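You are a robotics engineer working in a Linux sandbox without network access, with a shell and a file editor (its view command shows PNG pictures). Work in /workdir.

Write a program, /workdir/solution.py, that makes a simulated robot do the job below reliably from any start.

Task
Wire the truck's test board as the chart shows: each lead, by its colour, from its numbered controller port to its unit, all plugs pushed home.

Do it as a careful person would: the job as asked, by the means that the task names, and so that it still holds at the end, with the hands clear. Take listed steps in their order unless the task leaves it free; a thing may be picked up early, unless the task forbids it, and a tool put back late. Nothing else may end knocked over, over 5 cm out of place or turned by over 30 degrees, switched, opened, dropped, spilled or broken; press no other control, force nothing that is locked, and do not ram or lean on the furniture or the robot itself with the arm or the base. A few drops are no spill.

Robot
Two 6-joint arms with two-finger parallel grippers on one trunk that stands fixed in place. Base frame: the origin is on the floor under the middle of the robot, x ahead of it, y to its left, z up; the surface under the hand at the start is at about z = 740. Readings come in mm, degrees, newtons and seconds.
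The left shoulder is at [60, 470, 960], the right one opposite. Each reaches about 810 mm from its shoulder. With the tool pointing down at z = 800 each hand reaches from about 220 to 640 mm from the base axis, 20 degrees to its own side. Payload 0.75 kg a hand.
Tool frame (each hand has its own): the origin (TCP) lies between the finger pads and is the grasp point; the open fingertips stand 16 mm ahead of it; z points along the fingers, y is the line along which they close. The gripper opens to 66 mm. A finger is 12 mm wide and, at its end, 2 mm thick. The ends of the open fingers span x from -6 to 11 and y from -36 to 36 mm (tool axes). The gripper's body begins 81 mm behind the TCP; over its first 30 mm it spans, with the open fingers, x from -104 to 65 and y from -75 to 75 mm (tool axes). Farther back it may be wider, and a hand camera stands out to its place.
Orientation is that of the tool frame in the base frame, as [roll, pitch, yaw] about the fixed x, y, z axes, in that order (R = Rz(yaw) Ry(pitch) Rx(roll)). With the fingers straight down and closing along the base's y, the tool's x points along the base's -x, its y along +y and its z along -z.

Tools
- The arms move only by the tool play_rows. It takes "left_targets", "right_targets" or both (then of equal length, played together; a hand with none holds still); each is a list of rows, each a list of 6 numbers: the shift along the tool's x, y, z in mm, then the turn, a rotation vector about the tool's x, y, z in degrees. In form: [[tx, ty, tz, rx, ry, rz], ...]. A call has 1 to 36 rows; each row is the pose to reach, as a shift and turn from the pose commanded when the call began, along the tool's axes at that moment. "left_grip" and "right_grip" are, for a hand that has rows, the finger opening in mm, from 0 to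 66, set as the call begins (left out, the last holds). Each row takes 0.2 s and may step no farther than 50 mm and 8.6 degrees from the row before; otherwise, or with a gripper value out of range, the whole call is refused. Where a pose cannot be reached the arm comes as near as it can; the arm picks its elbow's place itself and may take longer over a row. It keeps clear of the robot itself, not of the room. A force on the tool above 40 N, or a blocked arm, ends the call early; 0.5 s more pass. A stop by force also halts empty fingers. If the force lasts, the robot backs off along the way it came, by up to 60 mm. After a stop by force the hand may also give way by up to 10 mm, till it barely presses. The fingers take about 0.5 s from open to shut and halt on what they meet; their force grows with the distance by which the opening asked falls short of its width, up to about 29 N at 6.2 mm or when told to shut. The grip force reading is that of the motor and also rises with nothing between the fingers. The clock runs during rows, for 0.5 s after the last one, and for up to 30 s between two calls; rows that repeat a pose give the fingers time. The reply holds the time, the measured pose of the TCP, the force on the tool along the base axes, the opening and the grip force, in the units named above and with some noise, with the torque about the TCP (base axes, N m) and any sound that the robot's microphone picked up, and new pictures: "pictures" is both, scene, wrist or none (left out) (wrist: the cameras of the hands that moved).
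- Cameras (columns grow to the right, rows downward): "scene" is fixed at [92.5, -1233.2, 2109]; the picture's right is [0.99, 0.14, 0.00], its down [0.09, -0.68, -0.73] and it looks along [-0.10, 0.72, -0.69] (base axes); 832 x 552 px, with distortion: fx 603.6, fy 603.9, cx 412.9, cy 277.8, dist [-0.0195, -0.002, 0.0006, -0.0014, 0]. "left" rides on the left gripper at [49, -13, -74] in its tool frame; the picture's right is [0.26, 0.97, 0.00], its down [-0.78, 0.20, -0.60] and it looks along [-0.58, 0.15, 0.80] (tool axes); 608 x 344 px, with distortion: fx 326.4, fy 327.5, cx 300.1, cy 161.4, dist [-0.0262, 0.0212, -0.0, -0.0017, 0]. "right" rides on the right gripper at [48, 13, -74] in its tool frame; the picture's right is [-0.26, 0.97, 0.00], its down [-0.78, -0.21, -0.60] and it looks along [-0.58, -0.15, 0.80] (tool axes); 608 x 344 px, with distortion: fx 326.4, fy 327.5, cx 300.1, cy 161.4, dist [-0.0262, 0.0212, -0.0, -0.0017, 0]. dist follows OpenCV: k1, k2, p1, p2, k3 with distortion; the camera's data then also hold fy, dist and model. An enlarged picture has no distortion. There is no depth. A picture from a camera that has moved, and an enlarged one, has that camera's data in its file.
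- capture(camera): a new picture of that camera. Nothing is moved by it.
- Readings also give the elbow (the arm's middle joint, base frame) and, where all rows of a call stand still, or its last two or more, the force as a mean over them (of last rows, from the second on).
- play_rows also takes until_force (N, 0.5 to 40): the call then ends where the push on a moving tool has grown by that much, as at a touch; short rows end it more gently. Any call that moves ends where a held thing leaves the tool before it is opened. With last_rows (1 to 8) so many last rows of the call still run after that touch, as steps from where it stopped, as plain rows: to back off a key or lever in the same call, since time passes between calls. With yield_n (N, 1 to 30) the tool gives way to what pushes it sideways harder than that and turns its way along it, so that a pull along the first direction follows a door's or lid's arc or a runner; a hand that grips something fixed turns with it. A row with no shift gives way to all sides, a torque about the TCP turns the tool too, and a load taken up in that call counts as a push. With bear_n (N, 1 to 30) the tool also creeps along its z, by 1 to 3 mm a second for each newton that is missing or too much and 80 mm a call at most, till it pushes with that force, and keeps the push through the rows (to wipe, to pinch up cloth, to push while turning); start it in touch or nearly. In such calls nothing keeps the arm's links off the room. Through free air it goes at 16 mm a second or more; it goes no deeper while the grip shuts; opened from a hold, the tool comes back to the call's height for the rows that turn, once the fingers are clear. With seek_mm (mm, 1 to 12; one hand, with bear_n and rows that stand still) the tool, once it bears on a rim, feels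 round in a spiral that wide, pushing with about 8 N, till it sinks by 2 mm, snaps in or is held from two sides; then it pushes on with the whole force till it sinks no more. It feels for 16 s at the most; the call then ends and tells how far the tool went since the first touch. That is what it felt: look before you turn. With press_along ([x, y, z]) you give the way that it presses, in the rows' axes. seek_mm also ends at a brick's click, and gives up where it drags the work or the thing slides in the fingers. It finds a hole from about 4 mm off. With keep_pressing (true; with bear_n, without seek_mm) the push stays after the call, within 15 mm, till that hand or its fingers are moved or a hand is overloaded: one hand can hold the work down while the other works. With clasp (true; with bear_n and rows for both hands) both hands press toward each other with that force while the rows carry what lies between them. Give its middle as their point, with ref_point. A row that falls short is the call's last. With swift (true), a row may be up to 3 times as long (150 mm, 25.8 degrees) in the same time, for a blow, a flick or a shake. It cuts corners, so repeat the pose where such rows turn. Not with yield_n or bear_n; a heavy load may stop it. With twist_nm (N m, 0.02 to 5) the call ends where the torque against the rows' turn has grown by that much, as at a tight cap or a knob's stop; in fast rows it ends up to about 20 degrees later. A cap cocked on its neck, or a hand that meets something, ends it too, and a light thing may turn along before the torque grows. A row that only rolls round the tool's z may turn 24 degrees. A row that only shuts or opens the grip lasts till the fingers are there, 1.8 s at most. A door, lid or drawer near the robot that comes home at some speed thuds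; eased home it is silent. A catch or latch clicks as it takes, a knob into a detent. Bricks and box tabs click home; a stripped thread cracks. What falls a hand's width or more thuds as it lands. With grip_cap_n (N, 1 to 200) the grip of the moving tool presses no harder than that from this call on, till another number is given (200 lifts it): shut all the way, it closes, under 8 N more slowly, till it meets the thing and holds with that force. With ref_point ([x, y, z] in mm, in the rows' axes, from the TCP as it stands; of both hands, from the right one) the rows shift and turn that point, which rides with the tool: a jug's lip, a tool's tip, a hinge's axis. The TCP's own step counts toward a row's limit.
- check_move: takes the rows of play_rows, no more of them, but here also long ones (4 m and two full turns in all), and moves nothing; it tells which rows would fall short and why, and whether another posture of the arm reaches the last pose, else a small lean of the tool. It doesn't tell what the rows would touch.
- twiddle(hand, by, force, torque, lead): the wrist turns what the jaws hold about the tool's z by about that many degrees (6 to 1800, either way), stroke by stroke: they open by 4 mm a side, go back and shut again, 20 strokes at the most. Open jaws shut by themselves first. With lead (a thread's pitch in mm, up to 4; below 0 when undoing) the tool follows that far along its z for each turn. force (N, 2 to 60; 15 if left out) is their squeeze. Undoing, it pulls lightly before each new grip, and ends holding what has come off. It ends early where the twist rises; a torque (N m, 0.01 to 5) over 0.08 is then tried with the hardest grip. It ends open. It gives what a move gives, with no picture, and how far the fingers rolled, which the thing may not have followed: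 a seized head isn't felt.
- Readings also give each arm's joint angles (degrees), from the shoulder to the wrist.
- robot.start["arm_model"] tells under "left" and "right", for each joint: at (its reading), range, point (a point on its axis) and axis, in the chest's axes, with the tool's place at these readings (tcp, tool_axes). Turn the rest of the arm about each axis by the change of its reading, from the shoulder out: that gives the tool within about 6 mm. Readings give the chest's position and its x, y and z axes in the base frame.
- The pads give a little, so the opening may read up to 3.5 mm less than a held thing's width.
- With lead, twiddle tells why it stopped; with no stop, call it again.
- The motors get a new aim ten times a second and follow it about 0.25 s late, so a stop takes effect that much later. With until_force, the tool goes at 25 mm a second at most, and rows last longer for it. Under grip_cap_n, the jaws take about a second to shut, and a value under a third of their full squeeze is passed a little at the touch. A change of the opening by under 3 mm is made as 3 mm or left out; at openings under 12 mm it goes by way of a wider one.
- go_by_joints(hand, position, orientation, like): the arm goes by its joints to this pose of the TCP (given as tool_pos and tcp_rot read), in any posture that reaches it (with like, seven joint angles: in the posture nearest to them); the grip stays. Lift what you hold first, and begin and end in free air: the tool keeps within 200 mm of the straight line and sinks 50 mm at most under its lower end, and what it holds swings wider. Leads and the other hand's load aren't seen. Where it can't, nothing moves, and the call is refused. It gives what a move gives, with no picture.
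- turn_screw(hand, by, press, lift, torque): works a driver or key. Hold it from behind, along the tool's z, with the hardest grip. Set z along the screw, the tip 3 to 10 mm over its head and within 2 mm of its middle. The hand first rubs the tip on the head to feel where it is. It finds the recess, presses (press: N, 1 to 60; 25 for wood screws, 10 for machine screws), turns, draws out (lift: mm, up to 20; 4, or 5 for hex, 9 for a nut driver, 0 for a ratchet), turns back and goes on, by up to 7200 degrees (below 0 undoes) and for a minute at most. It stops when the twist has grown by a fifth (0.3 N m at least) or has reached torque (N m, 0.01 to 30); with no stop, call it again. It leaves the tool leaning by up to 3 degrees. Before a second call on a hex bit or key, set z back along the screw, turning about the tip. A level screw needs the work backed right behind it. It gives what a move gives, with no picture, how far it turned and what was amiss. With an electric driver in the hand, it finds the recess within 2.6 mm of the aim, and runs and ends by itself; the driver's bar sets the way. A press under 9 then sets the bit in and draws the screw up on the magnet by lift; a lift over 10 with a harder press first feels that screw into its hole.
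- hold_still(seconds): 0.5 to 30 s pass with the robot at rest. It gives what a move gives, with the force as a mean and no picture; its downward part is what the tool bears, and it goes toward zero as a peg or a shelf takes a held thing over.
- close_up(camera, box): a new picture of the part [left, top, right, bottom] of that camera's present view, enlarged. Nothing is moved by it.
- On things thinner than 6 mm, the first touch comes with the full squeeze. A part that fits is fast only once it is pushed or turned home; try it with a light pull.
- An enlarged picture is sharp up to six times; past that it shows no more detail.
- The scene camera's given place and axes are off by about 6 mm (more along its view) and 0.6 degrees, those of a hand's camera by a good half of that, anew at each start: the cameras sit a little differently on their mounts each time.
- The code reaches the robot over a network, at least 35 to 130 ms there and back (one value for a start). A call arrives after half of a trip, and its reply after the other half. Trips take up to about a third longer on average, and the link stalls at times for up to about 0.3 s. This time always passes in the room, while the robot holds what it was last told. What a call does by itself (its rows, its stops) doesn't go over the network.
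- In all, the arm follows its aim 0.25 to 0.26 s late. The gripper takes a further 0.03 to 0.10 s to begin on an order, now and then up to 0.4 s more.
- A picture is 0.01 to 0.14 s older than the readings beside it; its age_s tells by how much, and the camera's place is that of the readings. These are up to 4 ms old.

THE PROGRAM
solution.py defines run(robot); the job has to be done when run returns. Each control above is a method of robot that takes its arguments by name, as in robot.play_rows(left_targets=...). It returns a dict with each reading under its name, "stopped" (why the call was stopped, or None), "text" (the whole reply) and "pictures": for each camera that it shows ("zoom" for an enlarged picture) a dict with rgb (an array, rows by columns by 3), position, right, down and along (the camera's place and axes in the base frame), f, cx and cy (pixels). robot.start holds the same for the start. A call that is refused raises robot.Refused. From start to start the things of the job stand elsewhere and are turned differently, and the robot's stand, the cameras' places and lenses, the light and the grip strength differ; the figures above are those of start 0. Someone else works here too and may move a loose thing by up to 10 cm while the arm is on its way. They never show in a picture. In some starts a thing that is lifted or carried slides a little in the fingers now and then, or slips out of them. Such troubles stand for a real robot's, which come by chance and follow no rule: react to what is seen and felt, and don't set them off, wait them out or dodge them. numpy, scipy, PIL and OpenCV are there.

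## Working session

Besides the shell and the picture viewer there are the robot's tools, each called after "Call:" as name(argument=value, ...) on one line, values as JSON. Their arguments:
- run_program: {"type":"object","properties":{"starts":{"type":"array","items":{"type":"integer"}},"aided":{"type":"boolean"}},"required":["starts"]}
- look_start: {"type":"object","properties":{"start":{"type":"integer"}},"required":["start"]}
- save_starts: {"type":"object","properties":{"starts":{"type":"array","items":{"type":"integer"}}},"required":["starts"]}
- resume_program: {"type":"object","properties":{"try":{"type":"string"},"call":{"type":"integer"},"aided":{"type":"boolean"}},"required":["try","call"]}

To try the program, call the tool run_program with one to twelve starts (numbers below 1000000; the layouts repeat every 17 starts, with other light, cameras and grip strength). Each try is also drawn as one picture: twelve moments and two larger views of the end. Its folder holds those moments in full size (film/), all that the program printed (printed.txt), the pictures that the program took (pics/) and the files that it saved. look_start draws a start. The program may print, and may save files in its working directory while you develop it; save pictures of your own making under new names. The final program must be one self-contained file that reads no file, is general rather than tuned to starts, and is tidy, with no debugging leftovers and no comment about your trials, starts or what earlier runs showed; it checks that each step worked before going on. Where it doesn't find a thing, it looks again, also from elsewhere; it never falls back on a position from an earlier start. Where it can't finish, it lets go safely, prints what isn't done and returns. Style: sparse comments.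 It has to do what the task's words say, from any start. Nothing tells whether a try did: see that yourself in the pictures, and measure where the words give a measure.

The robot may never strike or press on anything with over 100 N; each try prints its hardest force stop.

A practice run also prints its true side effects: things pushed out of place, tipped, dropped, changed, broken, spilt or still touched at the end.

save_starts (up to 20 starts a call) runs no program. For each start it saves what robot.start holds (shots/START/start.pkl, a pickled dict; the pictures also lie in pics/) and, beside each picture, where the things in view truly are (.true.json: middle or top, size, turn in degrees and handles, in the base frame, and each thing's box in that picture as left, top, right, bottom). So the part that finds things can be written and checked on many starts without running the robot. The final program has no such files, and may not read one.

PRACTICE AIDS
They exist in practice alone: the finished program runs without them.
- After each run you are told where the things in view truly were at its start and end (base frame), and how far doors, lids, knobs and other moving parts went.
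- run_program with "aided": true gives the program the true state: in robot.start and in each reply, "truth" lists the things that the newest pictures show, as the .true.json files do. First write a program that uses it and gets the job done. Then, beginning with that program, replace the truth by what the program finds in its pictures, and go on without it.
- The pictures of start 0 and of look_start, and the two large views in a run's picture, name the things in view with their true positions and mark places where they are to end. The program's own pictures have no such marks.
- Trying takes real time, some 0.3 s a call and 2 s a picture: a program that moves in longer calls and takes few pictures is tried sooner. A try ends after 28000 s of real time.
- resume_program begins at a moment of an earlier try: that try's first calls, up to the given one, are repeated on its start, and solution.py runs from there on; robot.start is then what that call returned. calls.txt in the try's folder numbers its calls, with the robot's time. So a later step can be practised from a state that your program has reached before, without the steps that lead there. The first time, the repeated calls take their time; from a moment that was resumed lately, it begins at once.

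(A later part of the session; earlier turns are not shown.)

Call:
run_program(starts=[81,82,83,84,89,97,122,95,91,5107,20411,777772])

```text
start 81: the program ran to its end; ended at 981 s after 528 calls; force stops 0; side effects: none; picture: runs/040_start81/film.png
truly, at the start (base frame, mm): orange lead middle [253.0, 130.0, 743.0]; orange plug middle [237.0, 302.0, 746.0], turned -75.0 degrees; orange plug middle [267.0, -42.0, 746.0], turned -104.0 degrees; yellow lead middle [280.0, 57.0, 743.0]; yellow plug middle [265.0, 229.0, 746.0], turned -75.0 degrees; red lead middle [378.0, 159.0, 743.0]; red plug middle [385.0, 332.0, 746.0], turned -68.0 degrees; red plug middle [369.0, -13.0, 746.0], turned -121.0 degrees; blue lead middle [350.0, 18.0, 743.0]; blue plug middle [331.0, 190.0, 746.0], turned -64.0 degrees; blue plug middle [368.0, -154.0, 746.0], turned -101.0 degrees; printed battery cover middle [380.0, 410.0, 749.0], turned -85.0 degrees; test board middle [522.0, 38.0, 768.0], turned -90.0 degrees; spares box right side middle [414.0, 487.0, 741.0], turned to -0.0 degrees (shut 90.0, open 0.0); spares box right back ear middle [502.0, 487.0, 741.0], turned to 0.0 degrees (shut 90.0, open 0.0); spares box right front ear middle [325.0, 487.0, 741.0], turned to -0.0 degrees (shut 90.0, open 0.0)
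truly, at the end (base frame, mm): orange lead middle [504.0, 145.0, 850.0]; orange plug middle [495.0, 253.0, 785.0], turned 86.0 degrees; orange plug middle [503.0, 20.0, 787.0], turned 165.0 degrees; yellow lead middle [518.0, 155.0, 867.0]; yellow plug middle [495.0, 169.0, 785.0], turned -1.0 degrees; yellow plug middle [504.0, 92.0, 787.0], turned 165.0 degrees; red lead middle [528.0, -78.0, 847.0]; red plug middle [503.0, -16.0, 787.0], turned -16.0 degrees; red plug middle [492.0, -92.0, 784.0], turned 144.0 degrees; blue lead middle [507.0, -55.0, 851.0]; blue plug middle [504.0, 56.0, 787.0], turned 116.0 degrees; blue plug middle [491.0, -177.0, 785.0], turned -167.0 degrees; printed battery cover middle [380.0, 410.0, 749.0], turned -85.0 degrees; spares box right front ear middle [325.0, 487.0, 741.0], turned to -0.0 degrees (shut 90.0, open 0.0); trailer wheel middle [465.0, -556.0, 790.0], turned -90.0 degrees; spares box right side middle [414.0, 487.0, 741.0], turned to -0.0 degrees (shut 90.0, open 0.0)
truly, parts that move: spares box right side turns from 90 (shut) to 0 (open) degrees: -0 at the start, -0 to -0 on the way, -0 at the end; spares box right back ear turns from 90 (shut) to 0 (open) degrees: 0 at the start, 0 to 0 on the way, 0 at the end; spares box right front ear turns from 90 (shut) to 0 (open) degrees: -0 at the start, -0 to -0 on the way, -0 at the end; spares box front wall turns from 90 (shut) to 0 (open) degrees: -0 at the start, -0 to -0 on the way, -0 at the end; spares box wall top turns from 90 (shut) to 0 (open) degrees: -0 at the start, -0 to -0 on the way, -0 at the end

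start 82: the program ran to its end; ended at 907 s after 486 calls; force stops 0; side effects: none; picture: runs/040_start82/film.png
truly, at the start (base frame, mm): orange lead middle [280.0, 51.0, 743.0]; orange plug middle [310.0, -119.0, 746.0], turned -105.0 degrees; yellow lead middle [288.0, -135.0, 743.0]; yellow plug middle [307.0, -307.0, 746.0], turned -102.0 degrees; red lead middle [335.0, -15.0, 743.0]; red plug middle [341.0, 158.0, 746.0], turned -37.0 degrees; red plug middle [326.0, -188.0, 746.0], turned -138.0 degrees; blue lead middle [352.0, -76.0, 743.0]; blue plug middle [333.0, 95.0, 746.0], turned -82.0 degrees; blue plug middle [367.0, -248.0, 746.0], turned -95.0 degrees; printed battery cover middle [380.0, 310.0, 749.0], turned -85.0 degrees; test board middle [517.0, -7.0, 768.0], turned -82.0 degrees; spares box right front ear middle [325.0, 387.0, 741.0], turned to -0.0 degrees (shut 90.0, open 0.0); spares box right side middle [414.0, 387.0, 741.0], turned to -0.0 degrees (shut 90.0, open 0.0); leaf spring middle [580.0, -524.0, 767.0], turned -90.0 degrees; spares box right back ear middle [502.0, 387.0, 741.0], turned to 0.0 degrees (shut 90.0, open 0.0)
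truly, at the end (base frame, mm): orange lead middle [484.0, 94.0, 853.0]; orange plug middle [461.0, 202.0, 785.0], turned 82.0 degrees; orange plug middle [501.0, -28.0, 787.0], turned -158.0 degrees; yellow lead middle [485.0, 108.0, 870.0]; yellow plug middle [472.0, 118.0, 785.0], turned -6.0 degrees; yellow plug middle [492.0, 43.0, 786.0], turned -158.0 degrees; red lead middle [512.0, -144.0, 838.0]; red plug middle [506.0, -63.0, 786.0], turned -19.0 degrees; red plug middle [505.0, -140.0, 785.0], turned -171.0 degrees; blue lead middle [514.0, -103.0, 852.0]; blue plug middle [496.0, 8.0, 787.0], turned 112.0 degrees; blue plug middle [517.0, -224.0, 785.0], turned 179.0 degrees; spares box front wall middle [325.0, 500.0, 741.0], turned to -0.0 degrees (shut 90.0, open 0.0); spares box right front ear middle [325.0, 387.0, 741.0], turned to -0.0 degrees (shut 90.0, open 0.0); spares box middle [414.0, 500.0, 741.0], turned -90.0 degrees; spares box right side middle [414.0, 387.0, 741.0], turned to -0.0 degrees (shut 90.0, open 0.0)
truly, parts that move: spares box right front ear turns from 90 (shut) to 0 (open) degrees: -0 at the start, -0 to -0 on the way, -0 at the end; spares box right side turns from 90 (shut) to 0 (open) degrees: -0 at the start, -0 to -0 on the way, -0 at the end; spares box right back ear turns from 90 (shut) to 0 (open) degrees: 0 at the start, 0 to 0 on the way, 0 at the end; spares box right lid wing turns from 90 (shut) to 0 (open) degrees: 0 at the start, 0 to 0 on the way, 0 at the end; spares box front wall turns from 90 (shut) to 0 (open) degrees: -0 at the start, -0 to -0 on the way, -0 at the end; spares box inner wall turns from 90 (shut) to 0 (open) degrees: -0 at the start, -0 to -0 on the way, -0 at the end; spares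 box left side turns from 90 (shut) to 0 (open) degrees: -0 at the start, -0 to -0 on the way, -0 at the end; spares box back wall turns from 90 (shut) to 0 (open) degrees: -0 at the start, -0 to -0 on the way, -0 at the end

start 83: the program ran to its end; ended at 893 s after 483 calls; force stops 0; side effects: none; picture: runs/040_start83/film.png
truly, at the start (base frame, mm): orange lead middle [334.0, 215.0, 743.0]; orange plug middle [349.0, 387.0, 746.0], turned -86.0 degrees; orange plug middle [316.0, 43.0, 746.0], turned -114.0 degrees; yellow lead middle [280.0, 140.0, 743.0]; yellow plug middle [288.0, -32.0, 746.0], turned -106.0 degrees; red lead middle [382.0, 196.0, 743.0]; red plug middle [385.0, 369.0, 746.0], turned -67.0 degrees; red plug middle [377.0, 24.0, 746.0], turned -119.0 degrees; blue lead middle [360.0, 93.0, 743.0]; blue plug middle [350.0, 266.0, 746.0], turned -70.0 degrees; blue plug middle [367.0, -79.0, 746.0], turned -104.0 degrees; test board middle [494.0, 126.0, 768.0], turned -87.0 degrees; printed battery cover middle [380.0, 460.0, 749.0], turned -85.0 degrees; spares box right front ear middle [325.0, 537.0, 741.0], turned to -0.0 degrees (shut 90.0, open 0.0); spares box right side middle [414.0, 537.0, 741.0], turned to -0.0 degrees (shut 90.0, open 0.0); spares box right back ear middle [502.0, 537.0, 741.0], turned to 0.0 degrees (shut 90.0, open 0.0)
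truly, at the end (base frame, mm): orange lead middle [467.0, 210.0, 815.0]; orange plug middle [477.0, 107.0, 787.0], turned -13.0 degrees; orange plug middle [456.0, 339.0, 784.0], turned -144.0 degrees; yellow lead middle [492.0, 242.0, 865.0]; yellow plug middle [460.0, 254.0, 785.0], turned 14.0 degrees; yellow plug middle [474.0, 179.0, 787.0], turned 167.0 degrees; red lead middle [501.0, -3.0, 830.0]; red plug middle [473.0, -6.0, 784.0], turned -12.0 degrees; red plug middle [479.0, 71.0, 787.0], turned -102.0 degrees; blue lead middle [483.0, 25.0, 853.0]; blue plug middle [475.0, 143.0, 787.0], turned -12.0 degrees; blue plug middle [476.0, -91.0, 785.0], turned -163.0 degrees; trailer wheel middle [465.0, -506.0, 790.0], turned -90.0 degrees; printed battery cover middle [380.0, 460.0, 749.0], turned -85.0 degrees; spares box right front ear middle [325.0, 537.0, 741.0], turned to -0.0 degrees (shut 90.0, open 0.0); spares box right side middle [414.0, 537.0, 741.0], turned to -0.0 degrees (shut 90.0, open 0.0)
truly, parts that move: spares box right front ear turns from 90 (shut) to 0 (open) degrees: -0 at the start, -0 to -0 on the way, -0 at the end; spares box right side turns from 90 (shut) to 0 (open) degrees: -0 at the start, -0 to -0 on the way, -0 at the end; spares box right back ear turns from 90 (shut) to 0 (open) degrees: 0 at the start, 0 to 0 on the way, 0 at the end; spares box front wall turns from 90 (shut) to 0 (open) degrees: -0 at the start, -0 to -0 on the way, -0 at the end; spares box inner wall turns from 90 (shut) to 0 (open) degrees: -0 at the start, -0 to -0 on the way, -0 at the end

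start 84: the program ran to its end; ended at 964 s after 523 calls; force stops 0; side effects: none; picture: runs/040_start84/film.png
truly, at the start (base frame, mm): orange lead middle [292.0, 40.0, 743.0]; orange plug middle [293.0, 213.0, 746.0], turned -80.0 degrees; orange plug middle [290.0, -133.0, 746.0], turned -110.0 degrees; yellow lead middle [253.0, 17.0, 743.0]; yellow plug middle [259.0, -156.0, 746.0], turned -107.0 degrees; red lead middle [368.0, 0.0, 743.0]; red plug middle [378.0, 173.0, 746.0], turned -69.0 degrees; red plug middle [356.0, -172.0, 746.0], turned -122.0 degrees; blue lead middle [323.0, -118.0, 743.0]; blue plug middle [338.0, 55.0, 746.0], turned -76.0 degrees; blue plug middle [307.0, -290.0, 746.0], turned -112.0 degrees; test board middle [512.0, -61.0, 768.0], turned -97.0 degrees; printed battery cover middle [380.0, 310.0, 749.0], turned -85.0 degrees; leaf spring middle [580.0, -524.0, 767.0], turned -90.0 degrees; spares box right front ear middle [325.0, 387.0, 741.0], turned to -0.0 degrees (shut 90.0, open 0.0); spares box right side middle [414.0, 387.0, 741.0], turned to -0.0 degrees (shut 90.0, open 0.0)
truly, at the end (base frame, mm): orange lead middle [510.0, 46.0, 850.0]; orange plug middle [510.0, 156.0, 784.0], turned 78.0 degrees; yellow lead middle [504.0, 64.0, 867.0]; yellow plug middle [499.0, 72.0, 785.0], turned 68.0 degrees; yellow plug middle [501.0, -5.0, 787.0], turned -173.0 degrees; red lead middle [498.0, -126.0, 867.0]; red plug middle [488.0, -112.0, 787.0], turned 100.0 degrees; red plug middle [470.0, -187.0, 784.0], turned -175.0 degrees; blue lead middle [463.0, -164.0, 822.0]; blue plug middle [460.0, -271.0, 785.0], turned -8.0 degrees; blue plug middle [496.0, -41.0, 786.0], turned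 -172.0 degrees; spares box front wall middle [325.0, 500.0, 741.0], turned to -0.0 degrees (shut 90.0, open 0.0); spares box right front ear middle [325.0, 387.0, 741.0], turned to -0.0 degrees (shut 90.0, open 0.0); spares box inner wall middle [266.0, 500.0, 741.0], turned to -0.0 degrees (shut 90.0, open 0.0); spares box middle [414.0, 500.0, 741.0], turned -90.0 degrees; spares box right side middle [414.0, 387.0, 741.0], turned to -0.0 degrees (shut 90.0, open 0.0)
truly, parts that move: spares box right front ear turns from 90 (shut) to 0 (open) degrees: -0 at the start, -0 to -0 on the way, -0 at the end; spares box right side turns from 90 (shut) to 0 (open) degrees: -0 at the start, -0 to -0 on the way, -0 at the end; spares box right back ear turns from 90 (shut) to 0 (open) degrees: 0 at the start, 0 to 0 on the way, 0 at the end; spares box right lid wing turns from 90 (shut) to 0 (open) degrees: 0 at the start, 0 to 0 on the way, 0 at the end; spares box front wall turns from 90 (shut) to 0 (open) degrees: -0 at the start, -0 to -0 on the way, -0 at the end; spares box inner wall turns from 90 (shut) to 0 (open) degrees: -0 at the start, -0 to -0 on the way, -0 at the end; spares box left front ear turns from 90 (shut) to 0 (open) degrees: -0 at the start, -0 to -0 on the way, -0 at the end; spares box wall top turns from 90 (shut) to 0 (open) degrees: -0 at the start, -0 to -0 on the way, -0 at the end

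start 89: the program ran to its end; ended at 997 s after 544 calls; force stops 0; side effects: none; picture: runs/040_start89/film.png
truly, at the start (base frame, mm): orange lead middle [340.0, 28.0, 743.0]; orange plug middle [290.0, 194.0, 746.0], turned -68.0 degrees; orange plug middle [385.0, -139.0, 746.0], turned -75.0 degrees; yellow lead middle [312.0, 50.0, 744.0]; yellow plug middle [329.0, 219.0, 746.0], turned -67.0 degrees; yellow plug middle [299.0, -120.0, 746.0], turned -152.0 degrees; red lead middle [350.0, 94.0, 743.0]; red plug middle [358.0, 265.0, 746.0], turned -36.0 degrees; red plug middle [304.0, -69.0, 746.0], turned -155.0 degrees; blue lead middle [373.0, -41.0, 743.0]; blue plug middle [367.0, 131.0, 746.0], turned -71.0 degrees; blue plug middle [369.0, -213.0, 746.0], turned -105.0 degrees; test board middle [501.0, 75.0, 768.0], turned -87.0 degrees; printed battery cover middle [380.0, 410.0, 749.0], turned -85.0 degrees; wiring chart middle [740.0, 7.0, 873.0], turned -83.0 degrees; spares box right front ear middle [325.0, 487.0, 741.0], turned to -0.0 degrees (shut 90.0, open 0.0)
truly, at the end (base frame, mm): orange lead middle [466.0, -46.0, 802.0]; orange plug middle [483.0, 56.0, 787.0], turned -13.0 degrees; orange plug middle [380.0, -166.0, 746.0], turned -133.0 degrees; red lead middle [499.0, -28.0, 873.0]; red plug middle [478.0, -57.0, 785.0], turned -163.0 degrees; blue lead middle [478.0, -40.0, 819.0]; blue plug middle [482.0, -141.0, 785.0], turned 17.0 degrees; printed battery cover middle [380.0, 410.0, 749.0], turned -85.0 degrees; spares box right front ear middle [325.0, 487.0, 741.0], turned to -0.0 degrees (shut 90.0, open 0.0); trailer wheel middle [465.0, -556.0, 790.0], turned -90.0 degrees;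 spares box right side middle [414.0, 487.0, 741.0], turned to -0.0 degrees (shut 90.0, open 0.0); spares box front wall middle [325.0, 600.0, 741.0], turned to -0.0 degrees (shut 90.0, open 0.0); spares box wall top middle [295.0, 600.0, 741.0], turned to -0.0 degrees (shut 90.0, open 0.0); spares box inner wall middle [266.0, 600.0, 741.0], turned to -0.0 degrees (shut 90.0, open 0.0); spares box middle [414.0, 600.0, 741.0], turned -90.0 degrees; spares box right back ear middle [502.0, 487.0, 741.0], turned to 0.0 degrees (shut 90.0, open 0.0)
truly, parts that move: spares box right front ear turns from 90 (shut) to 0 (open) degrees: -0 at the start, -0 to -0 on the way, -0 at the end; spares box right side turns from 90 (shut) to 0 (open) degrees: -0 at the start, -0 to -0 on the way, -0 at the end; spares box front wall turns from 90 (shut) to 0 (open) degrees: -0 at the start, -0 to -0 on the way, -0 at the end; spares box right back ear turns from 90 (shut) to 0 (open) degrees: 0 at the start, 0 to 0 on the way, 0 at the end; spares box wall top turns from 90 (shut) to 0 (open) degrees: -0 at the start, -0 to -0 on the way, -0 at the end; spares box inner wall turns from 90 (shut) to 0 (open) degrees: -0 at the start, -0 to -0 on the way, -0 at the end
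Not done: the orange lead is not home in the blue unit

start 97: the program ran to its end; ended at 840 s after 472 calls; force stops 0; side effects: none; picture: runs/040_start97/film.png
truly, at the start (base frame, mm): orange lead middle [360.0, 3.0, 743.0]; orange plug middle [378.0, 174.0, 746.0], turned -87.0 degrees; orange plug middle [341.0, -169.0, 746.0], turned -115.0 degrees; yellow lead middle [286.0, -25.0, 743.0]; yellow plug middle [292.0, 147.0, 746.0], turned -82.0 degrees; yellow plug middle [278.0, -198.0, 746.0], turned -112.0 degrees; red lead middle [430.0, 128.0, 744.0]; red plug middle [406.0, 299.0, 746.0], turned -35.0 degrees; red plug middle [442.0, -43.0, 746.0], turned -78.0 degrees; blue lead middle [431.0, -16.0, 743.0]; blue plug middle [444.0, 156.0, 746.0], turned 32.0 degrees; blue plug middle [428.0, -188.0, 746.0], turned -120.0 degrees; printed battery cover middle [430.0, 360.0, 749.0], turned -85.0 degrees; test board middle [561.0, -10.0, 768.0], turned -89.0 degrees; spares box right front ear middle [375.0, 437.0, 741.0], turned to -0.0 degrees (shut 90.0, open 0.0); spares box right side middle [464.0, 437.0, 741.0], turned to -0.0 degrees (shut 90.0, open 0.0)
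truly, at the end (base frame, mm): orange lead middle [541.0, 92.0, 853.0]; orange plug middle [528.0, 204.0, 785.0], turned -15.0 degrees; yellow lead middle [543.0, 109.0, 870.0]; yellow plug middle [530.0, 120.0, 785.0], turned -14.0 degrees; yellow plug middle [541.0, 43.0, 787.0], turned -153.0 degrees; red lead middle [549.0, -136.0, 849.0]; red plug middle [543.0, -64.0, 787.0], turned -26.0 degrees; red plug middle [534.0, -141.0, 785.0], turned 17.0 degrees; blue lead middle [546.0, -112.0, 852.0]; blue plug middle [542.0, 8.0, 786.0], turned -14.0 degrees; blue plug middle [536.0, -225.0, 784.0], turned 172.0 degrees; spares box right front ear middle [375.0, 437.0, 741.0], turned to -0.0 degrees (shut 90.0, open 0.0); spares box inner wall middle [316.0, 550.0, 741.0], turned to -0.0 degrees (shut 90.0, open 0.0); spares box front wall middle [375.0, 550.0, 741.0], turned to -0.0 degrees (shut 90.0, open 0.0); printed battery cover middle [430.0, 360.0, 749.0], turned -85.0 degrees; spares box right side middle [464.0, 437.0, 741.0], turned to -0.0 degrees (shut 90.0, open 0.0)
truly, parts that move: spares box right front ear turns from 90 (shut) to 0 (open) degrees: -0 at the start, -0 to -0 on the way, -0 at the end; spares box right side turns from 90 (shut) to 0 (open) degrees: -0 at the start, -0 to -0 on the way, -0 at the end; spares box right back ear turns from 90 (shut) to 0 (open) degrees: 0 at the start, 0 to 0 on the way, 0 at the end; spares box front wall turns from 90 (shut) to 0 (open) degrees: -0 at the start, -0 to -0 on the way, -0 at the end; spares box inner wall turns from 90 (shut) to 0 (open) degrees: -0 at the start, -0 to -0 on the way, -0 at the end; spares box wall top turns from 90 (shut) to 0 (open) degrees: -0 at the start, -0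 to -0 on the way, -0 at the end

start 122: the program ran to its end; ended at 1159 s after 600 calls; force stops 0; side effects: none; picture: runs/040_start122/film.png
truly, at the start (base frame, mm): orange lead middle [343.0, 144.0, 743.0]; orange plug middle [333.0, 316.0, 746.0], turned -77.0 degrees; orange plug middle [352.0, -29.0, 746.0], turned -106.0 degrees; yellow lead middle [325.0, -37.0, 743.0]; yellow plug middle [299.0, 134.0, 746.0], turned -72.0 degrees; yellow plug middle [349.0, -208.0, 746.0], turned -101.0 degrees; red lead middle [408.0, 74.0, 743.0]; red plug middle [371.0, 241.0, 746.0], turned -38.0 degrees; red plug middle [450.0, -93.0, 746.0], turned -80.0 degrees; blue lead middle [419.0, -77.0, 743.0]; blue plug middle [452.0, 92.0, 746.0], turned -83.0 degrees; blue plug middle [384.0, -246.0, 746.0], turned -111.0 degrees; test board middle [555.0, 52.0, 768.0], turned -89.0 degrees; printed battery cover middle [430.0, 360.0, 749.0], turned -85.0 degrees; wiring chart middle [776.0, -65.0, 873.0], turned -86.0 degrees; spares box right front ear middle [375.0, 437.0, 741.0], turned to -0.0 degrees (shut 90.0, open 0.0)
truly, at the end (base frame, mm): orange lead middle [536.0, 143.0, 851.0]; orange plug middle [524.0, 266.0, 785.0], turned -2.0 degrees; orange plug middle [537.0, 33.0, 786.0], turned 78.0 degrees; yellow lead middle [509.0, 92.0, 815.0]; yellow plug middle [536.0, 105.0, 787.0], turned -13.0 degrees; yellow plug middle [525.0, 181.0, 785.0], turned 88.0 degrees; red lead middle [545.0, 11.0, 816.0]; red plug middle [528.0, -79.0, 785.0], turned 50.0 degrees; red plug middle [537.0, -3.0, 786.0], turned 167.0 degrees; blue lead middle [517.0, -34.0, 822.0]; blue plug middle [529.0, -164.0, 784.0], turned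 4.0 degrees; blue plug middle [536.0, 69.0, 787.0], turned -152.0 degrees; spares box right front ear middle [375.0, 437.0, 741.0], turned to -0.0 degrees (shut 90.0, open 0.0); spares box inner wall middle [316.0, 550.0, 741.0], turned to -0.0 degrees (shut 90.0, open 0.0); spares box front wall middle [375.0, 550.0, 741.0], turned to -0.0 degrees (shut 90.0, open 0.0); printed battery cover middle [430.0, 360.0, 749.0], turned -85.0 degrees
truly, parts that move: spares box right front ear turns from 90 (shut) to 0 (open) degrees: -0 at the start, -0 to -0 on the way, -0 at the end; spares box right side turns from 90 (shut) to 0 (open) degrees: -0 at the start, -0 to -0 on the way, -0 at the end; spares box right back ear turns from 90 (shut) to 0 (open) degrees: 0 at the start, 0 to 0 on the way, 0 at the end; spares box inner wall turns from 90 (shut) to 0 (open) degrees: -0 at the start, -0 to -0 on the way, -0 at the end; spares box front wall turns from 90 (shut) to 0 (open) degrees: -0 at the start, -0 to -0 on the way, -0 at the end; spares box wall top turns from 90 (shut) to 0 (open) degrees: -0 at the start, -0 to -0 on the way, -0 at the end; spares box right lid wing turns from 90 (shut) to 0 (open) degrees: 0 at the start, 0 to 0 on the way, 0 at the end

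start 95: the program ran to its end; ended at 928 s after 514 calls; force stops 0; side effects: none; picture: runs/040_start95/film.png
truly, at the start (base frame, mm): orange lead middle [440.0, -21.0, 743.0]; orange plug middle [456.0, 151.0, 746.0], turned 101.0 degrees; orange plug middle [420.0, -192.0, 746.0], turned -112.0 degrees; yellow lead middle [277.0, -39.0, 743.0]; yellow plug middle [276.0, -211.0, 746.0], turned -109.0 degrees; red lead middle [454.0, 100.0, 744.0]; red plug middle [442.0, 272.0, 746.0], turned 155.0 degrees; red plug middle [475.0, -71.0, 746.0], turned 39.0 degrees; blue lead middle [419.0, -83.0, 744.0]; blue plug middle [467.0, 82.0, 746.0], turned -106.0 degrees; blue plug middle [383.0, -252.0, 746.0], turned -174.0 degrees; printed battery cover middle [430.0, 360.0, 749.0], turned -85.0 degrees; spares box right front ear middle [375.0, 437.0, 741.0], turned to -0.0 degrees (shut 90.0, open 0.0); spares box right side middle [464.0, 437.0, 741.0], turned to -0.0 degrees (shut 90.0, open 0.0); test board middle [578.0, 14.0, 768.0], turned -93.0 degrees
truly, at the end (base frame, mm): orange lead middle [563.0, 110.0, 850.0]; orange plug middle [559.0, 230.0, 785.0], turned 6.0 degrees; orange plug middle [559.0, -3.0, 787.0], turned -167.0 degrees; yellow lead middle [537.0, 148.0, 800.0]; yellow plug middle [556.0, 145.0, 785.0], turned 74.0 degrees; yellow plug middle [562.0, 69.0, 787.0], turned -147.0 degrees; red lead middle [590.0, -73.0, 826.0]; red plug middle [557.0, -39.0, 787.0], turned -17.0 degrees; red plug middle [544.0, -115.0, 784.0], turned -168.0 degrees; blue lead middle [552.0, -87.0, 852.0]; blue plug middle [540.0, -199.0, 785.0], turned -180.0 degrees; blue plug middle [561.0, 33.0, 787.0], turned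 -155.0 degrees; spares box right front ear middle [375.0, 437.0, 741.0], turned to -0.0 degrees (shut 90.0, open 0.0); spares box inner wall middle [316.0, 550.0, 741.0], turned to -0.0 degrees (shut 90.0, open 0.0); spares box wall top middle [345.0, 550.0, 741.0], turned to -0.0 degrees (shut 90.0, open 0.0); spares box front wall middle [374.0, 550.0, 741.0], turned to -0.0 degrees (shut 90.0, open 0.0)
truly, parts that move: spares box right front ear turns from 90 (shut) to 0 (open) degrees: -0 at the start, -0 to -0 on the way, -0 at the end; spares box right side turns from 90 (shut) to 0 (open) degrees: -0 at the start, -0 to -0 on the way, -0 at the end; spares box right lid wing turns from 90 (shut) to 0 (open) degrees: 0 at the start, 0 to 0 on the way, 0 at the end; spares box back wall turns from 90 (shut) to 0 (open) degrees: -0 at the start, -0 to -0 on the way, -0 at the end; spares box right back ear turns from 90 (shut) to 0 (open) degrees: 0 at the start, 0 to 0 on the way, 0 at the end; spares box inner wall turns from 90 (shut) to 0 (open) degrees: -0 at the start, -0 to -0 on the way, -0 at the end; spares box wall top turns from 90 (shut) to 0 (open) degrees: -0 at the start, -0 to -0 on the way, -0 at the end; spares box front wall turns from 90 (shut) to 0 (open) degrees: -0 at the start, -0 to -0 on the way, -0 at the end

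start 91: the program ran to its end; ended at 901 s after 495 calls; force stops 0; side effects: none; picture: runs/040_start91/film.png
truly, at the start (base frame, mm): orange lead middle [297.0, 43.0, 743.0]; orange plug middle [294.0, 216.0, 746.0], turned 100.0 degrees; orange plug middle [305.0, -130.0, 746.0], turned 96.0 degrees; yellow lead middle [317.0, 111.0, 743.0]; yellow plug middle [323.0, 284.0, 746.0], turned 66.0 degrees; yellow plug middle [314.0, -62.0, 746.0], turned 145.0 degrees; red lead middle [387.0, 57.0, 743.0]; red plug middle [386.0, 230.0, 746.0], turned -65.0 degrees; red plug middle [385.0, -115.0, 746.0], turned -119.0 degrees; blue lead middle [342.0, 21.0, 743.0]; blue plug middle [331.0, 193.0, 746.0], turned -69.0 degrees; blue plug middle [353.0, -152.0, 746.0], turned -108.0 degrees; test board middle [515.0, 54.0, 768.0], turned -83.0 degrees; printed battery cover middle [380.0, 410.0, 749.0], turned -85.0 degrees; spares box right front ear middle [325.0, 487.0, 741.0], turned to -0.0 degrees (shut 90.0, open 0.0); spares box right side middle [414.0, 487.0, 741.0], turned to -0.0 degrees (shut 90.0, open 0.0)
truly, at the end (base frame, mm): orange lead middle [466.0, 159.0, 827.0]; orange plug middle [498.0, 34.0, 786.0], turned -9.0 degrees; orange plug middle [461.0, 264.0, 785.0], turned -175.0 degrees; yellow lead middle [499.0, 124.0, 871.0]; yellow plug middle [472.0, 180.0, 784.0], turned -7.0 degrees; yellow plug middle [490.0, 105.0, 787.0], turned 171.0 degrees; red lead middle [540.0, -46.0, 863.0]; red plug middle [503.0, -1.0, 786.0], turned -8.0 degrees; red plug middle [502.0, -78.0, 785.0], turned -158.0 degrees; blue lead middle [520.0, -51.0, 847.0]; blue plug middle [495.0, 70.0, 786.0], turned -10.0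 degrees; blue plug middle [512.0, -163.0, 784.0], turned 98.0 degrees; spares box right front ear middle [325.0, 487.0, 741.0], turned to -0.0 degrees (shut 90.0, open 0.0); printed battery cover middle [380.0, 410.0, 749.0], turned -85.0 degrees; trailer wheel middle [465.0, -556.0, 790.0], turned -90.0 degrees; spares box right side middle [414.0, 487.0, 741.0], turned to -0.0 degrees (shut 90.0, open 0.0)
truly, parts that move: spares box right front ear turns from 90 (shut) to 0 (open) degrees: -0 at the start, -0 to -0 on the way, -0 at the end; spares box right side turns from 90 (shut) to 0 (open) degrees: -0 at the start, -0 to -0 on the way, -0 at the end; spares box front wall turns from 90 (shut) to 0 (open) degrees: -0 at the start, -0 to -0 on the way, -0 at the end; spares box inner wall turns from 90 (shut) to 0 (open) degrees: -0 at the start, -0 to -0 on the way, -0 at the end; spares box right back ear turns from 90 (shut) to 0 (open) degrees: 0 at the start, 0 to 0 on the way, 0 at the end

start 5107: the program ran to its end; ended at 870 s after 490 calls; force stops 0; side effects: none; picture: runs/040_start5107/film.png
truly, at the start (base frame, mm): orange lead middle [264.0, 136.0, 743.0]; orange plug middle [237.0, 306.0, 746.0], turned -76.0 degrees; orange plug middle [285.0, -35.0, 746.0], turned -88.0 degrees; yellow lead middle [266.0, 16.0, 743.0]; yellow plug middle [249.0, 188.0, 746.0], turned -82.0 degrees; yellow plug middle [279.0, -156.0, 746.0], turned -131.0 degrees; red lead middle [345.0, 161.0, 743.0]; red plug middle [328.0, 333.0, 746.0], turned -60.0 degrees; red plug middle [360.0, -11.0, 746.0], turned -113.0 degrees; blue lead middle [405.0, 25.0, 743.0]; blue plug middle [409.0, 198.0, 746.0], turned -73.0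 degrees; blue plug middle [399.0, -147.0, 746.0], turned -108.0 degrees; printed battery cover middle [380.0, 460.0, 749.0], turned -85.0 degrees; spares box right front ear middle [325.0, 537.0, 741.0], turned to -0.0 degrees (shut 90.0, open 0.0); spares box right side middle [414.0, 537.0, 741.0], turned to -0.0 degrees (shut 90.0, open 0.0); test board middle [528.0, 91.0, 768.0], turned -85.0 degrees
truly, at the end (base frame, mm): orange lead middle [512.0, 196.0, 846.0]; orange plug middle [482.0, 303.0, 785.0], turned 92.0 degrees; orange plug middle [511.0, 72.0, 787.0], turned 170.0 degrees; yellow lead middle [473.0, 227.0, 820.0]; yellow plug middle [505.0, 144.0, 787.0], turned 83.0 degrees; yellow plug middle [489.0, 219.0, 785.0], turned 171.0 degrees; red lead middle [525.0, -13.0, 875.0]; red plug middle [511.0, -41.0, 785.0], turned -162.0 degrees; blue lead middle [517.0, -13.0, 853.0]; blue plug middle [508.0, 108.0, 787.0], turned -12.0 degrees; blue plug middle [516.0, -125.0, 785.0], turned -173.0 degrees; trailer wheel middle [465.0, -506.0, 790.0], turned -90.0 degrees; printed battery cover middle [380.0, 460.0, 749.0], turned -85.0 degrees; spares box right front ear middle [325.0, 537.0, 741.0], turned to -0.0 degrees (shut 90.0, open 0.0); spares box right side middle [414.0, 537.0, 741.0], turned to -0.0 degrees (shut 90.0, open 0.0); wheel cradle middle [465.0, -535.0, 751.0], turned -90.0 degrees
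truly, parts that move: spares box right front ear turns from 90 (shut) to 0 (open) degrees: -0 at the start, -0 to -0 on the way, -0 at the end; spares box right side turns from 90 (shut) to 0 (open) degrees: -0 at the start, -0 to -0 on the way, -0 at the end; spares box front wall turns from 90 (shut) to 0 (open) degrees: -0 at the start, -0 to -0 on the way, -0 at the end; spares box wall top turns from 90 (shut) to 0 (open) degrees: -0 at the start, -0 to -0 on the way, -0 at the end; spares box inner wall turns from 90 (shut) to 0 (open) degrees: -0 at the start, -0 to -0 on the way, -0 at the end; spares box right back ear turns from 90 (shut) to 0 (open) degrees: 0 at the start, 0 to 0 on the way, 0 at the end; spares box right lid wing turns from 90 (shut) to 0 (open) degrees: 0 at the start, 0 to 0 on the way, 0 at the end

start 20411: the program ran to its end; ended at 1043 s after 534 calls; force stops 0; side effects: none; picture: runs/040_start20411/film.png
truly, at the start (base frame, mm): orange lead middle [341.0, -35.0, 743.0]; orange plug middle [343.0, 138.0, 746.0], turned -81.0 degrees; orange plug middle [338.0, -207.0, 746.0], turned -110.0 degrees; yellow lead middle [306.0, -55.0, 743.0]; yellow plug middle [307.0, 118.0, 746.0], turned -80.0 degrees; yellow plug middle [304.0, -228.0, 746.0], turned -110.0 degrees; red lead middle [437.0, 43.0, 743.0]; red plug middle [409.0, 209.0, 746.0], turned -81.0 degrees; red plug middle [391.0, -112.0, 749.0], turned 16.0 degrees; blue lead middle [386.0, -54.0, 743.0]; blue plug middle [384.0, 117.0, 746.0], turned -65.0 degrees; blue plug middle [412.0, -224.0, 746.0], turned -103.0 degrees; test board middle [554.0, -9.0, 768.0], turned -94.0 degrees; printed battery cover middle [430.0, 360.0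, 749.0], turned -85.0 degrees; spares box right front ear middle [375.0, 437.0, 741.0], turned to -0.0 degrees (shut 90.0, open 0.0); leaf spring middle [630.0, -474.0, 767.0], turned -90.0 degrees
truly, at the end (base frame, mm): orange lead middle [516.0, 121.0, 851.0]; orange plug middle [538.0, 230.0, 785.0], turned 69.0 degrees; orange plug middle [485.0, 3.0, 786.0], turned 179.0 degrees; yellow lead middle [533.0, 135.0, 865.0]; yellow plug middle [515.0, 149.0, 784.0], turned 74.0 degrees; yellow plug middle [505.0, 72.0, 787.0], turned -170.0 degrees; red lead middle [509.0, -59.0, 840.0]; red plug middle [476.0, -31.0, 787.0], turned -40.0 degrees; blue lead middle [469.0, -61.0, 826.0]; blue plug middle [423.0, -184.0, 785.0], turned -3.0 degrees; blue plug middle [495.0, 38.0, 787.0], turned -119.0 degrees; spares box right front ear middle [375.0, 437.0, 741.0], turned to -0.0 degrees (shut 90.0, open 0.0); spares box inner wall middle [316.0, 550.0, 741.0], turned to -0.0 degrees (shut 90.0, open 0.0); spares box wall top middle [345.0, 550.0, 741.0], turned to -0.0 degrees (shut 90.0, open 0.0); spares box front wall middle [375.0, 550.0, 741.0], turned to -0.0 degrees (shut 90.0, open 0.0); printed battery cover middle [430.0, 360.0, 749.0], turned -85.0 degrees
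truly, parts that move: spares box right front ear turns from 90 (shut) to 0 (open) degrees: -0 at the start, -0 to -0 on the way, -0 at the end; spares box right side turns from 90 (shut) to 0 (open) degrees: -0 at the start, -0 to -0 on the way, -0 at the end; spares box inner wall turns from 90 (shut) to 0 (open) degrees: -0 at the start, -0 to -0 on the way, -0 at the end; spares box wall top turns from 90 (shut) to 0 (open) degrees: -0 at the start, -0 to -0 on the way, -0 at the end; spares box front wall turns from 90 (shut) to 0 (open) degrees: -0 at the start, -0 to -0 on the way, -0 at the end; spares box right back ear turns from 90 (shut) to 0 (open) degrees: 0 at the start, 0 to 0 on the way, 0 at the end; spares box right lid wing turns from 90 (shut) to 0 (open) degrees: 0 at the start, 0 to 0 on the way, 0 at the end

start 777772: the program ran to its end; ended at 1172 s after 617 calls; force stops 0; side effects: none; picture: runs/040_start777772/film.png
truly, at the start (base frame, mm): orange lead middle [325.0, 30.0, 743.0]; orange plug middle [336.0, 203.0, 746.0], turned -87.0 degrees; orange plug middle [311.0, -142.0, 746.0], turned -95.0 degrees; yellow lead middle [314.0, -46.0, 743.0]; yellow plug middle [311.0, 127.0, 746.0], turned -91.0 degrees; yellow plug middle [314.0, -218.0, 746.0], turned -82.0 degrees; red lead middle [397.0, 10.0, 743.0]; red plug middle [383.0, 182.0, 746.0], turned -61.0 degrees; red plug middle [409.0, -162.0, 746.0], turned -114.0 degrees; blue lead middle [387.0, -119.0, 743.0]; blue plug middle [366.0, 52.0, 746.0], turned -63.0 degrees; blue plug middle [407.0, -291.0, 746.0], turned -101.0 degrees; test board middle [558.0, -62.0, 768.0], turned -92.0 degrees; leaf spring middle [630.0, -524.0, 767.0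], turned -90.0 degrees; printed battery cover middle [430.0, 310.0, 749.0], turned -85.0 degrees; spring rest middle [630.0, -550.0, 752.0], turned -90.0 degrees
truly, at the end (base frame, mm): orange lead middle [548.0, 45.0, 842.0]; orange plug middle [536.0, 153.0, 785.0], turned 73.0 degrees; orange plug middle [538.0, -80.0, 787.0], turned -166.0 degrees; yellow lead middle [543.0, 72.0, 845.0]; yellow plug middle [532.0, 68.0, 785.0], turned -17.0 degrees; yellow plug middle [541.0, -8.0, 786.0], turned -168.0 degrees; red lead middle [536.0, -100.0, 823.0]; red plug middle [525.0, -192.0, 785.0], turned 102.0 degrees; red plug middle [537.0, -116.0, 787.0], turned -168.0 degrees; blue lead middle [526.0, -172.0, 815.0]; blue plug middle [522.0, -277.0, 784.0], turned -5.0 degrees; blue plug middle [540.0, -44.0, 787.0], turned -169.0 degrees; spares box inner wall middle [316.0, 500.0, 741.0], turned to -0.0 degrees (shut 90.0, open 0.0); spares box wall top middle [345.0, 500.0, 741.0], turned to -0.0 degrees (shut 90.0, open 0.0); spares box front wall middle [375.0, 500.0, 741.0], turned to -0.0 degrees (shut 90.0, open 0.0); spares box right front ear middle [375.0, 387.0, 741.0], turned to -0.0 degrees (shut 90.0, open 0.0)
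truly, parts that move: spares box right front ear turns from 90 (shut) to 0 (open) degrees: -0 at the start, -0 to -0 on the way, -0 at the end; spares box right side turns from 90 (shut) to 0 (open) degrees: -0 at the start, -0 to -0 on the way, -0 at the end; spares box right back ear turns from 90 (shut) to 0 (open) degrees: 0 at the start, 0 to 0 on the way, 0 at the end; spares box inner wall turns from 90 (shut) to 0 (open) degrees: -0 at the start, -0 to -0 on the way, -0 at the end; spares box wall top turns from 90 (shut) to 0 (open) degrees: -0 at the start, -0 to -0 on the way, -0 at the end; spares box front wall turns from 90 (shut) to 0 (open) degrees: -0 at the start, -0 to -0 on the way, -0 at the end; spares box right lid wing turns from 90 (shut) to 0 (open) degrees: 0 at the start, 0 to 0 on the way, 0 at the end
```

```bash
cd /workdir; ls runs/040_start89 runs/040_start89/film; ls runs/040_start89/pics | grep -c png; ls runs/040_start89/pics | grep png | tail -45 | tr '\n' ' '; ls runs/040_start20411/pics | grep -c png
```

```text
runs/040_start89:
calls.txt
film
film.png
pics
printed.txt
solution.py

runs/040_start89/film:
00_0s.png
01_37s.png
02_78s.png
03_107s.png
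04_168s.png
05_237s.png
06_328s.png
07_456s.png
08_640s.png
09_751s.png
10_890s.png
11_997s.png
162
440_zoom.png 444_zoom.png 462_zoom.png 467_right.png 468_zoom.png 469_zoom.png 470_zoom.png 474_right.png 478_left.png 479_zoom.png 480_zoom.png 481_zoom.png 486_zoom.png 488_zoom.png 493_zoom.png 496_zoom.png 500_zoom.png 504_zoom.png 521_zoom.png 527_right.png 531_left.png 535_right.png 536_zoom.png 537_zoom.png 538_zoom.png 541_right.png 545_left.png 546_zoom.png 547_zoom.png 548_zoom.png 552_left.png 556_right.png 559_right.png 563_left.png 566_left.png 571_right.png 573_right.png 575_right.png 579_left.png 581_left.png 583_left.png 587_right.png 589_right.png 593_left.png 596_left.png 139
```

View /workdir/runs/040_start89/film.png

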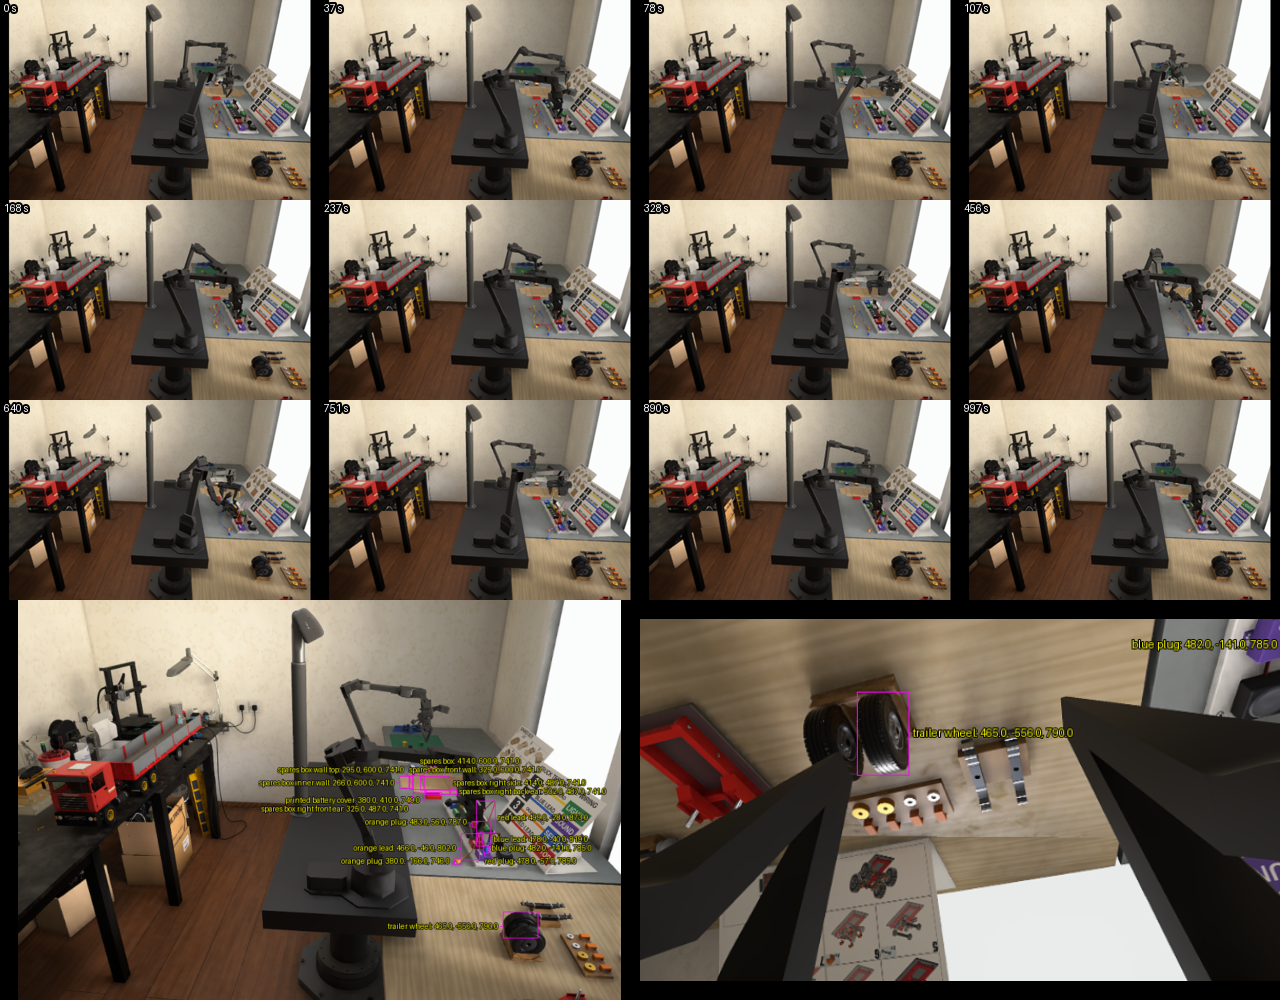

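View /workdir/runs/040_start20411/film.png

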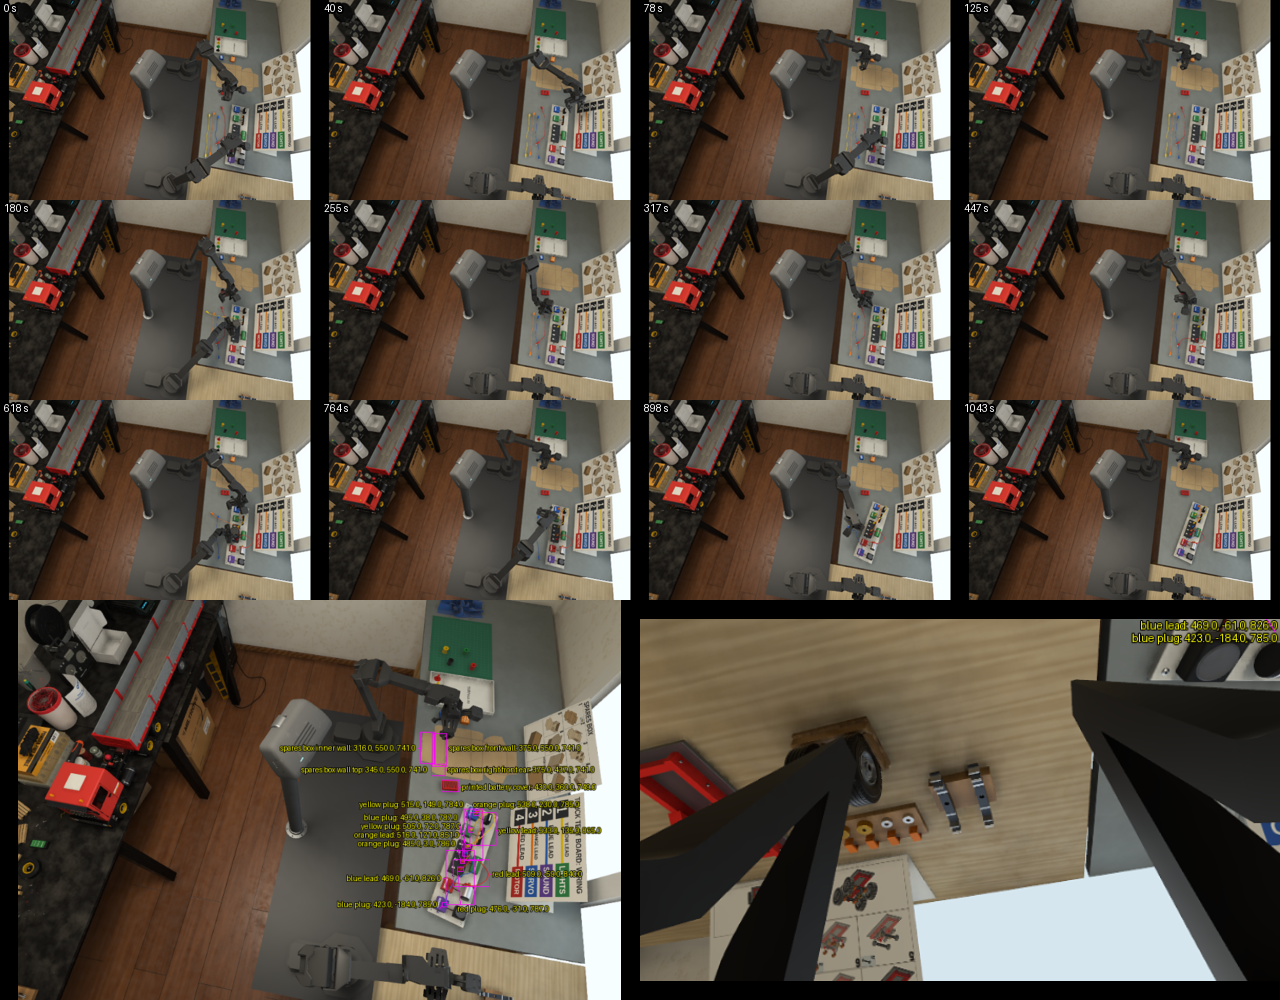

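```bash
cd /workdir && cat > mont.py <<'E'
import sys,glob,cv2,numpy as np,os
run,cols,w,lo,hi=sys.argv[1],*map(int,sys.argv[2:6])
fs=[f for f in sorted(glob.glob(f'runs/{run}/pics/*.png')) if lo<=int(os.path.basename(f).split('_')[0])<=hi]
ims=[]
for f in fs:
    im=cv2.imread(f); h=int(w*344/608); im=cv2.resize(im,(w,h),interpolation=cv2.INTER_AREA)
    cv2.putText(im,os.path.basename(f)[:-4],(3,15),0,.55,(0,255,255),2); ims.append(im)
while len(ims)%cols: ims.append(np.zeros_like(ims[0]))
cv2.imwrite(sys.argv[6] if len(sys.argv)>6 else 'v/a.png',np.vstack([np.hstack(ims[i:i+cols]) for i in range(0,len(ims),cols)]))
print(len(fs))
E
ls runs/040_start20411/pics | grep png | tail -48 | tr '\n' ' '; awk '$2>740 && $2<960' runs/040_start20411/calls.txt | tr '\n' ';' | sed 's/ s play_rows/p/g; s/ s close_up/Z/g; s/ s capture/C/g; s/ s go_by_joints/J/g'; python mont.py 040_start89 5 380 462 566
```

```text
341_zoom.png 346_zoom.png 350_zoom.png 353_zoom.png 357_zoom.png 375_zoom.png 380_right.png 386_zoom.png 388_zoom.png 393_zoom.png 396_zoom.png 399_zoom.png 403_zoom.png 422_zoom.png 428_left.png 431_left.png 435_right.png 438_right.png 442_zoom.png 444_zoom.png 449_zoom.png 452_zoom.png 455_zoom.png 459_zoom.png 477_zoom.png 482_right.png 486_right.png 489_zoom.png 491_zoom.png 502_right.png 508_zoom.png 510_zoom.png 515_zoom.png 518_zoom.png 521_zoom.png 525_zoom.png 544_zoom.png 551_zoom.png 553_zoom.png 555_zoom.png 557_zoom.png 561_zoom.png 563_zoom.png 565_zoom.png 568_zoom.png 572_zoom.png 585_zoom.png 587_zoom.png 383 744.6p;384 745.4J;385 750.3p;386 750.4C;387 758.6p;388 759.8p;389 760.0C;390 763.5p;391 765.8p;392 765.9Z;393 767.5p;394 767.6Z;395 769.3p;396 771.0p;397 773.0p;398 774.5p;399 774.6Z;400 776.4p;401 782.9p;402 783.0Z;403 785.4p;404 790.7p;405 790.8Z;406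 792.6p;407 794.2p;408 795.9p;409 796.0Z;410 797.4p;411 798.8p;412 800.4p;413 801.9p;414 803.3p;415 804.9p;416 806.5p;417 808.2p;418 809.8p;419 814.0p;420 815.7p;421 817.3p;422 820.2p;423 821.8p;424 823.6p;425 825.3p;426 825.4Z;427 830.8p;428 831.7J;429 833.5p;430 840.2p;431 840.3C;432 848.5p;433 849.7p;434 849.8C;435 854.2p;436 856.5p;437 856.6Z;438 858.4p;439 858.5Z;440 860.4p;441 862.0p;442 863.7p;443 865.1p;444 866.8p;445 873.3p;446 875.4p;447 877.0p;448 879.6p;449 885.7p;450 885.9C;451 891.5p;452 892.4J;453 898.4p;454 900.5p;455 900.7Z;456 902.3p;457 902.5Z;458 904.1p;459 905.8p;460 907.4p;461 908.8p;462 909.0Z;463 910.9p;464 918.7p;465 918.8Z;466 921.2p;467 925.3p;468 925.5Z;469 927.3p;470 928.9p;471 930.5p;472 930.7Z;473 932.1p;474 933.5p;475 935.2p;476 936.8p;477 938.2p;478 939.7p;479 941.3p;480 942.9p;481 944.5p;482 948.8p;483 953.0p;484 954.6p;485 956.3p;486 957.9p;487 959.5p;33
```

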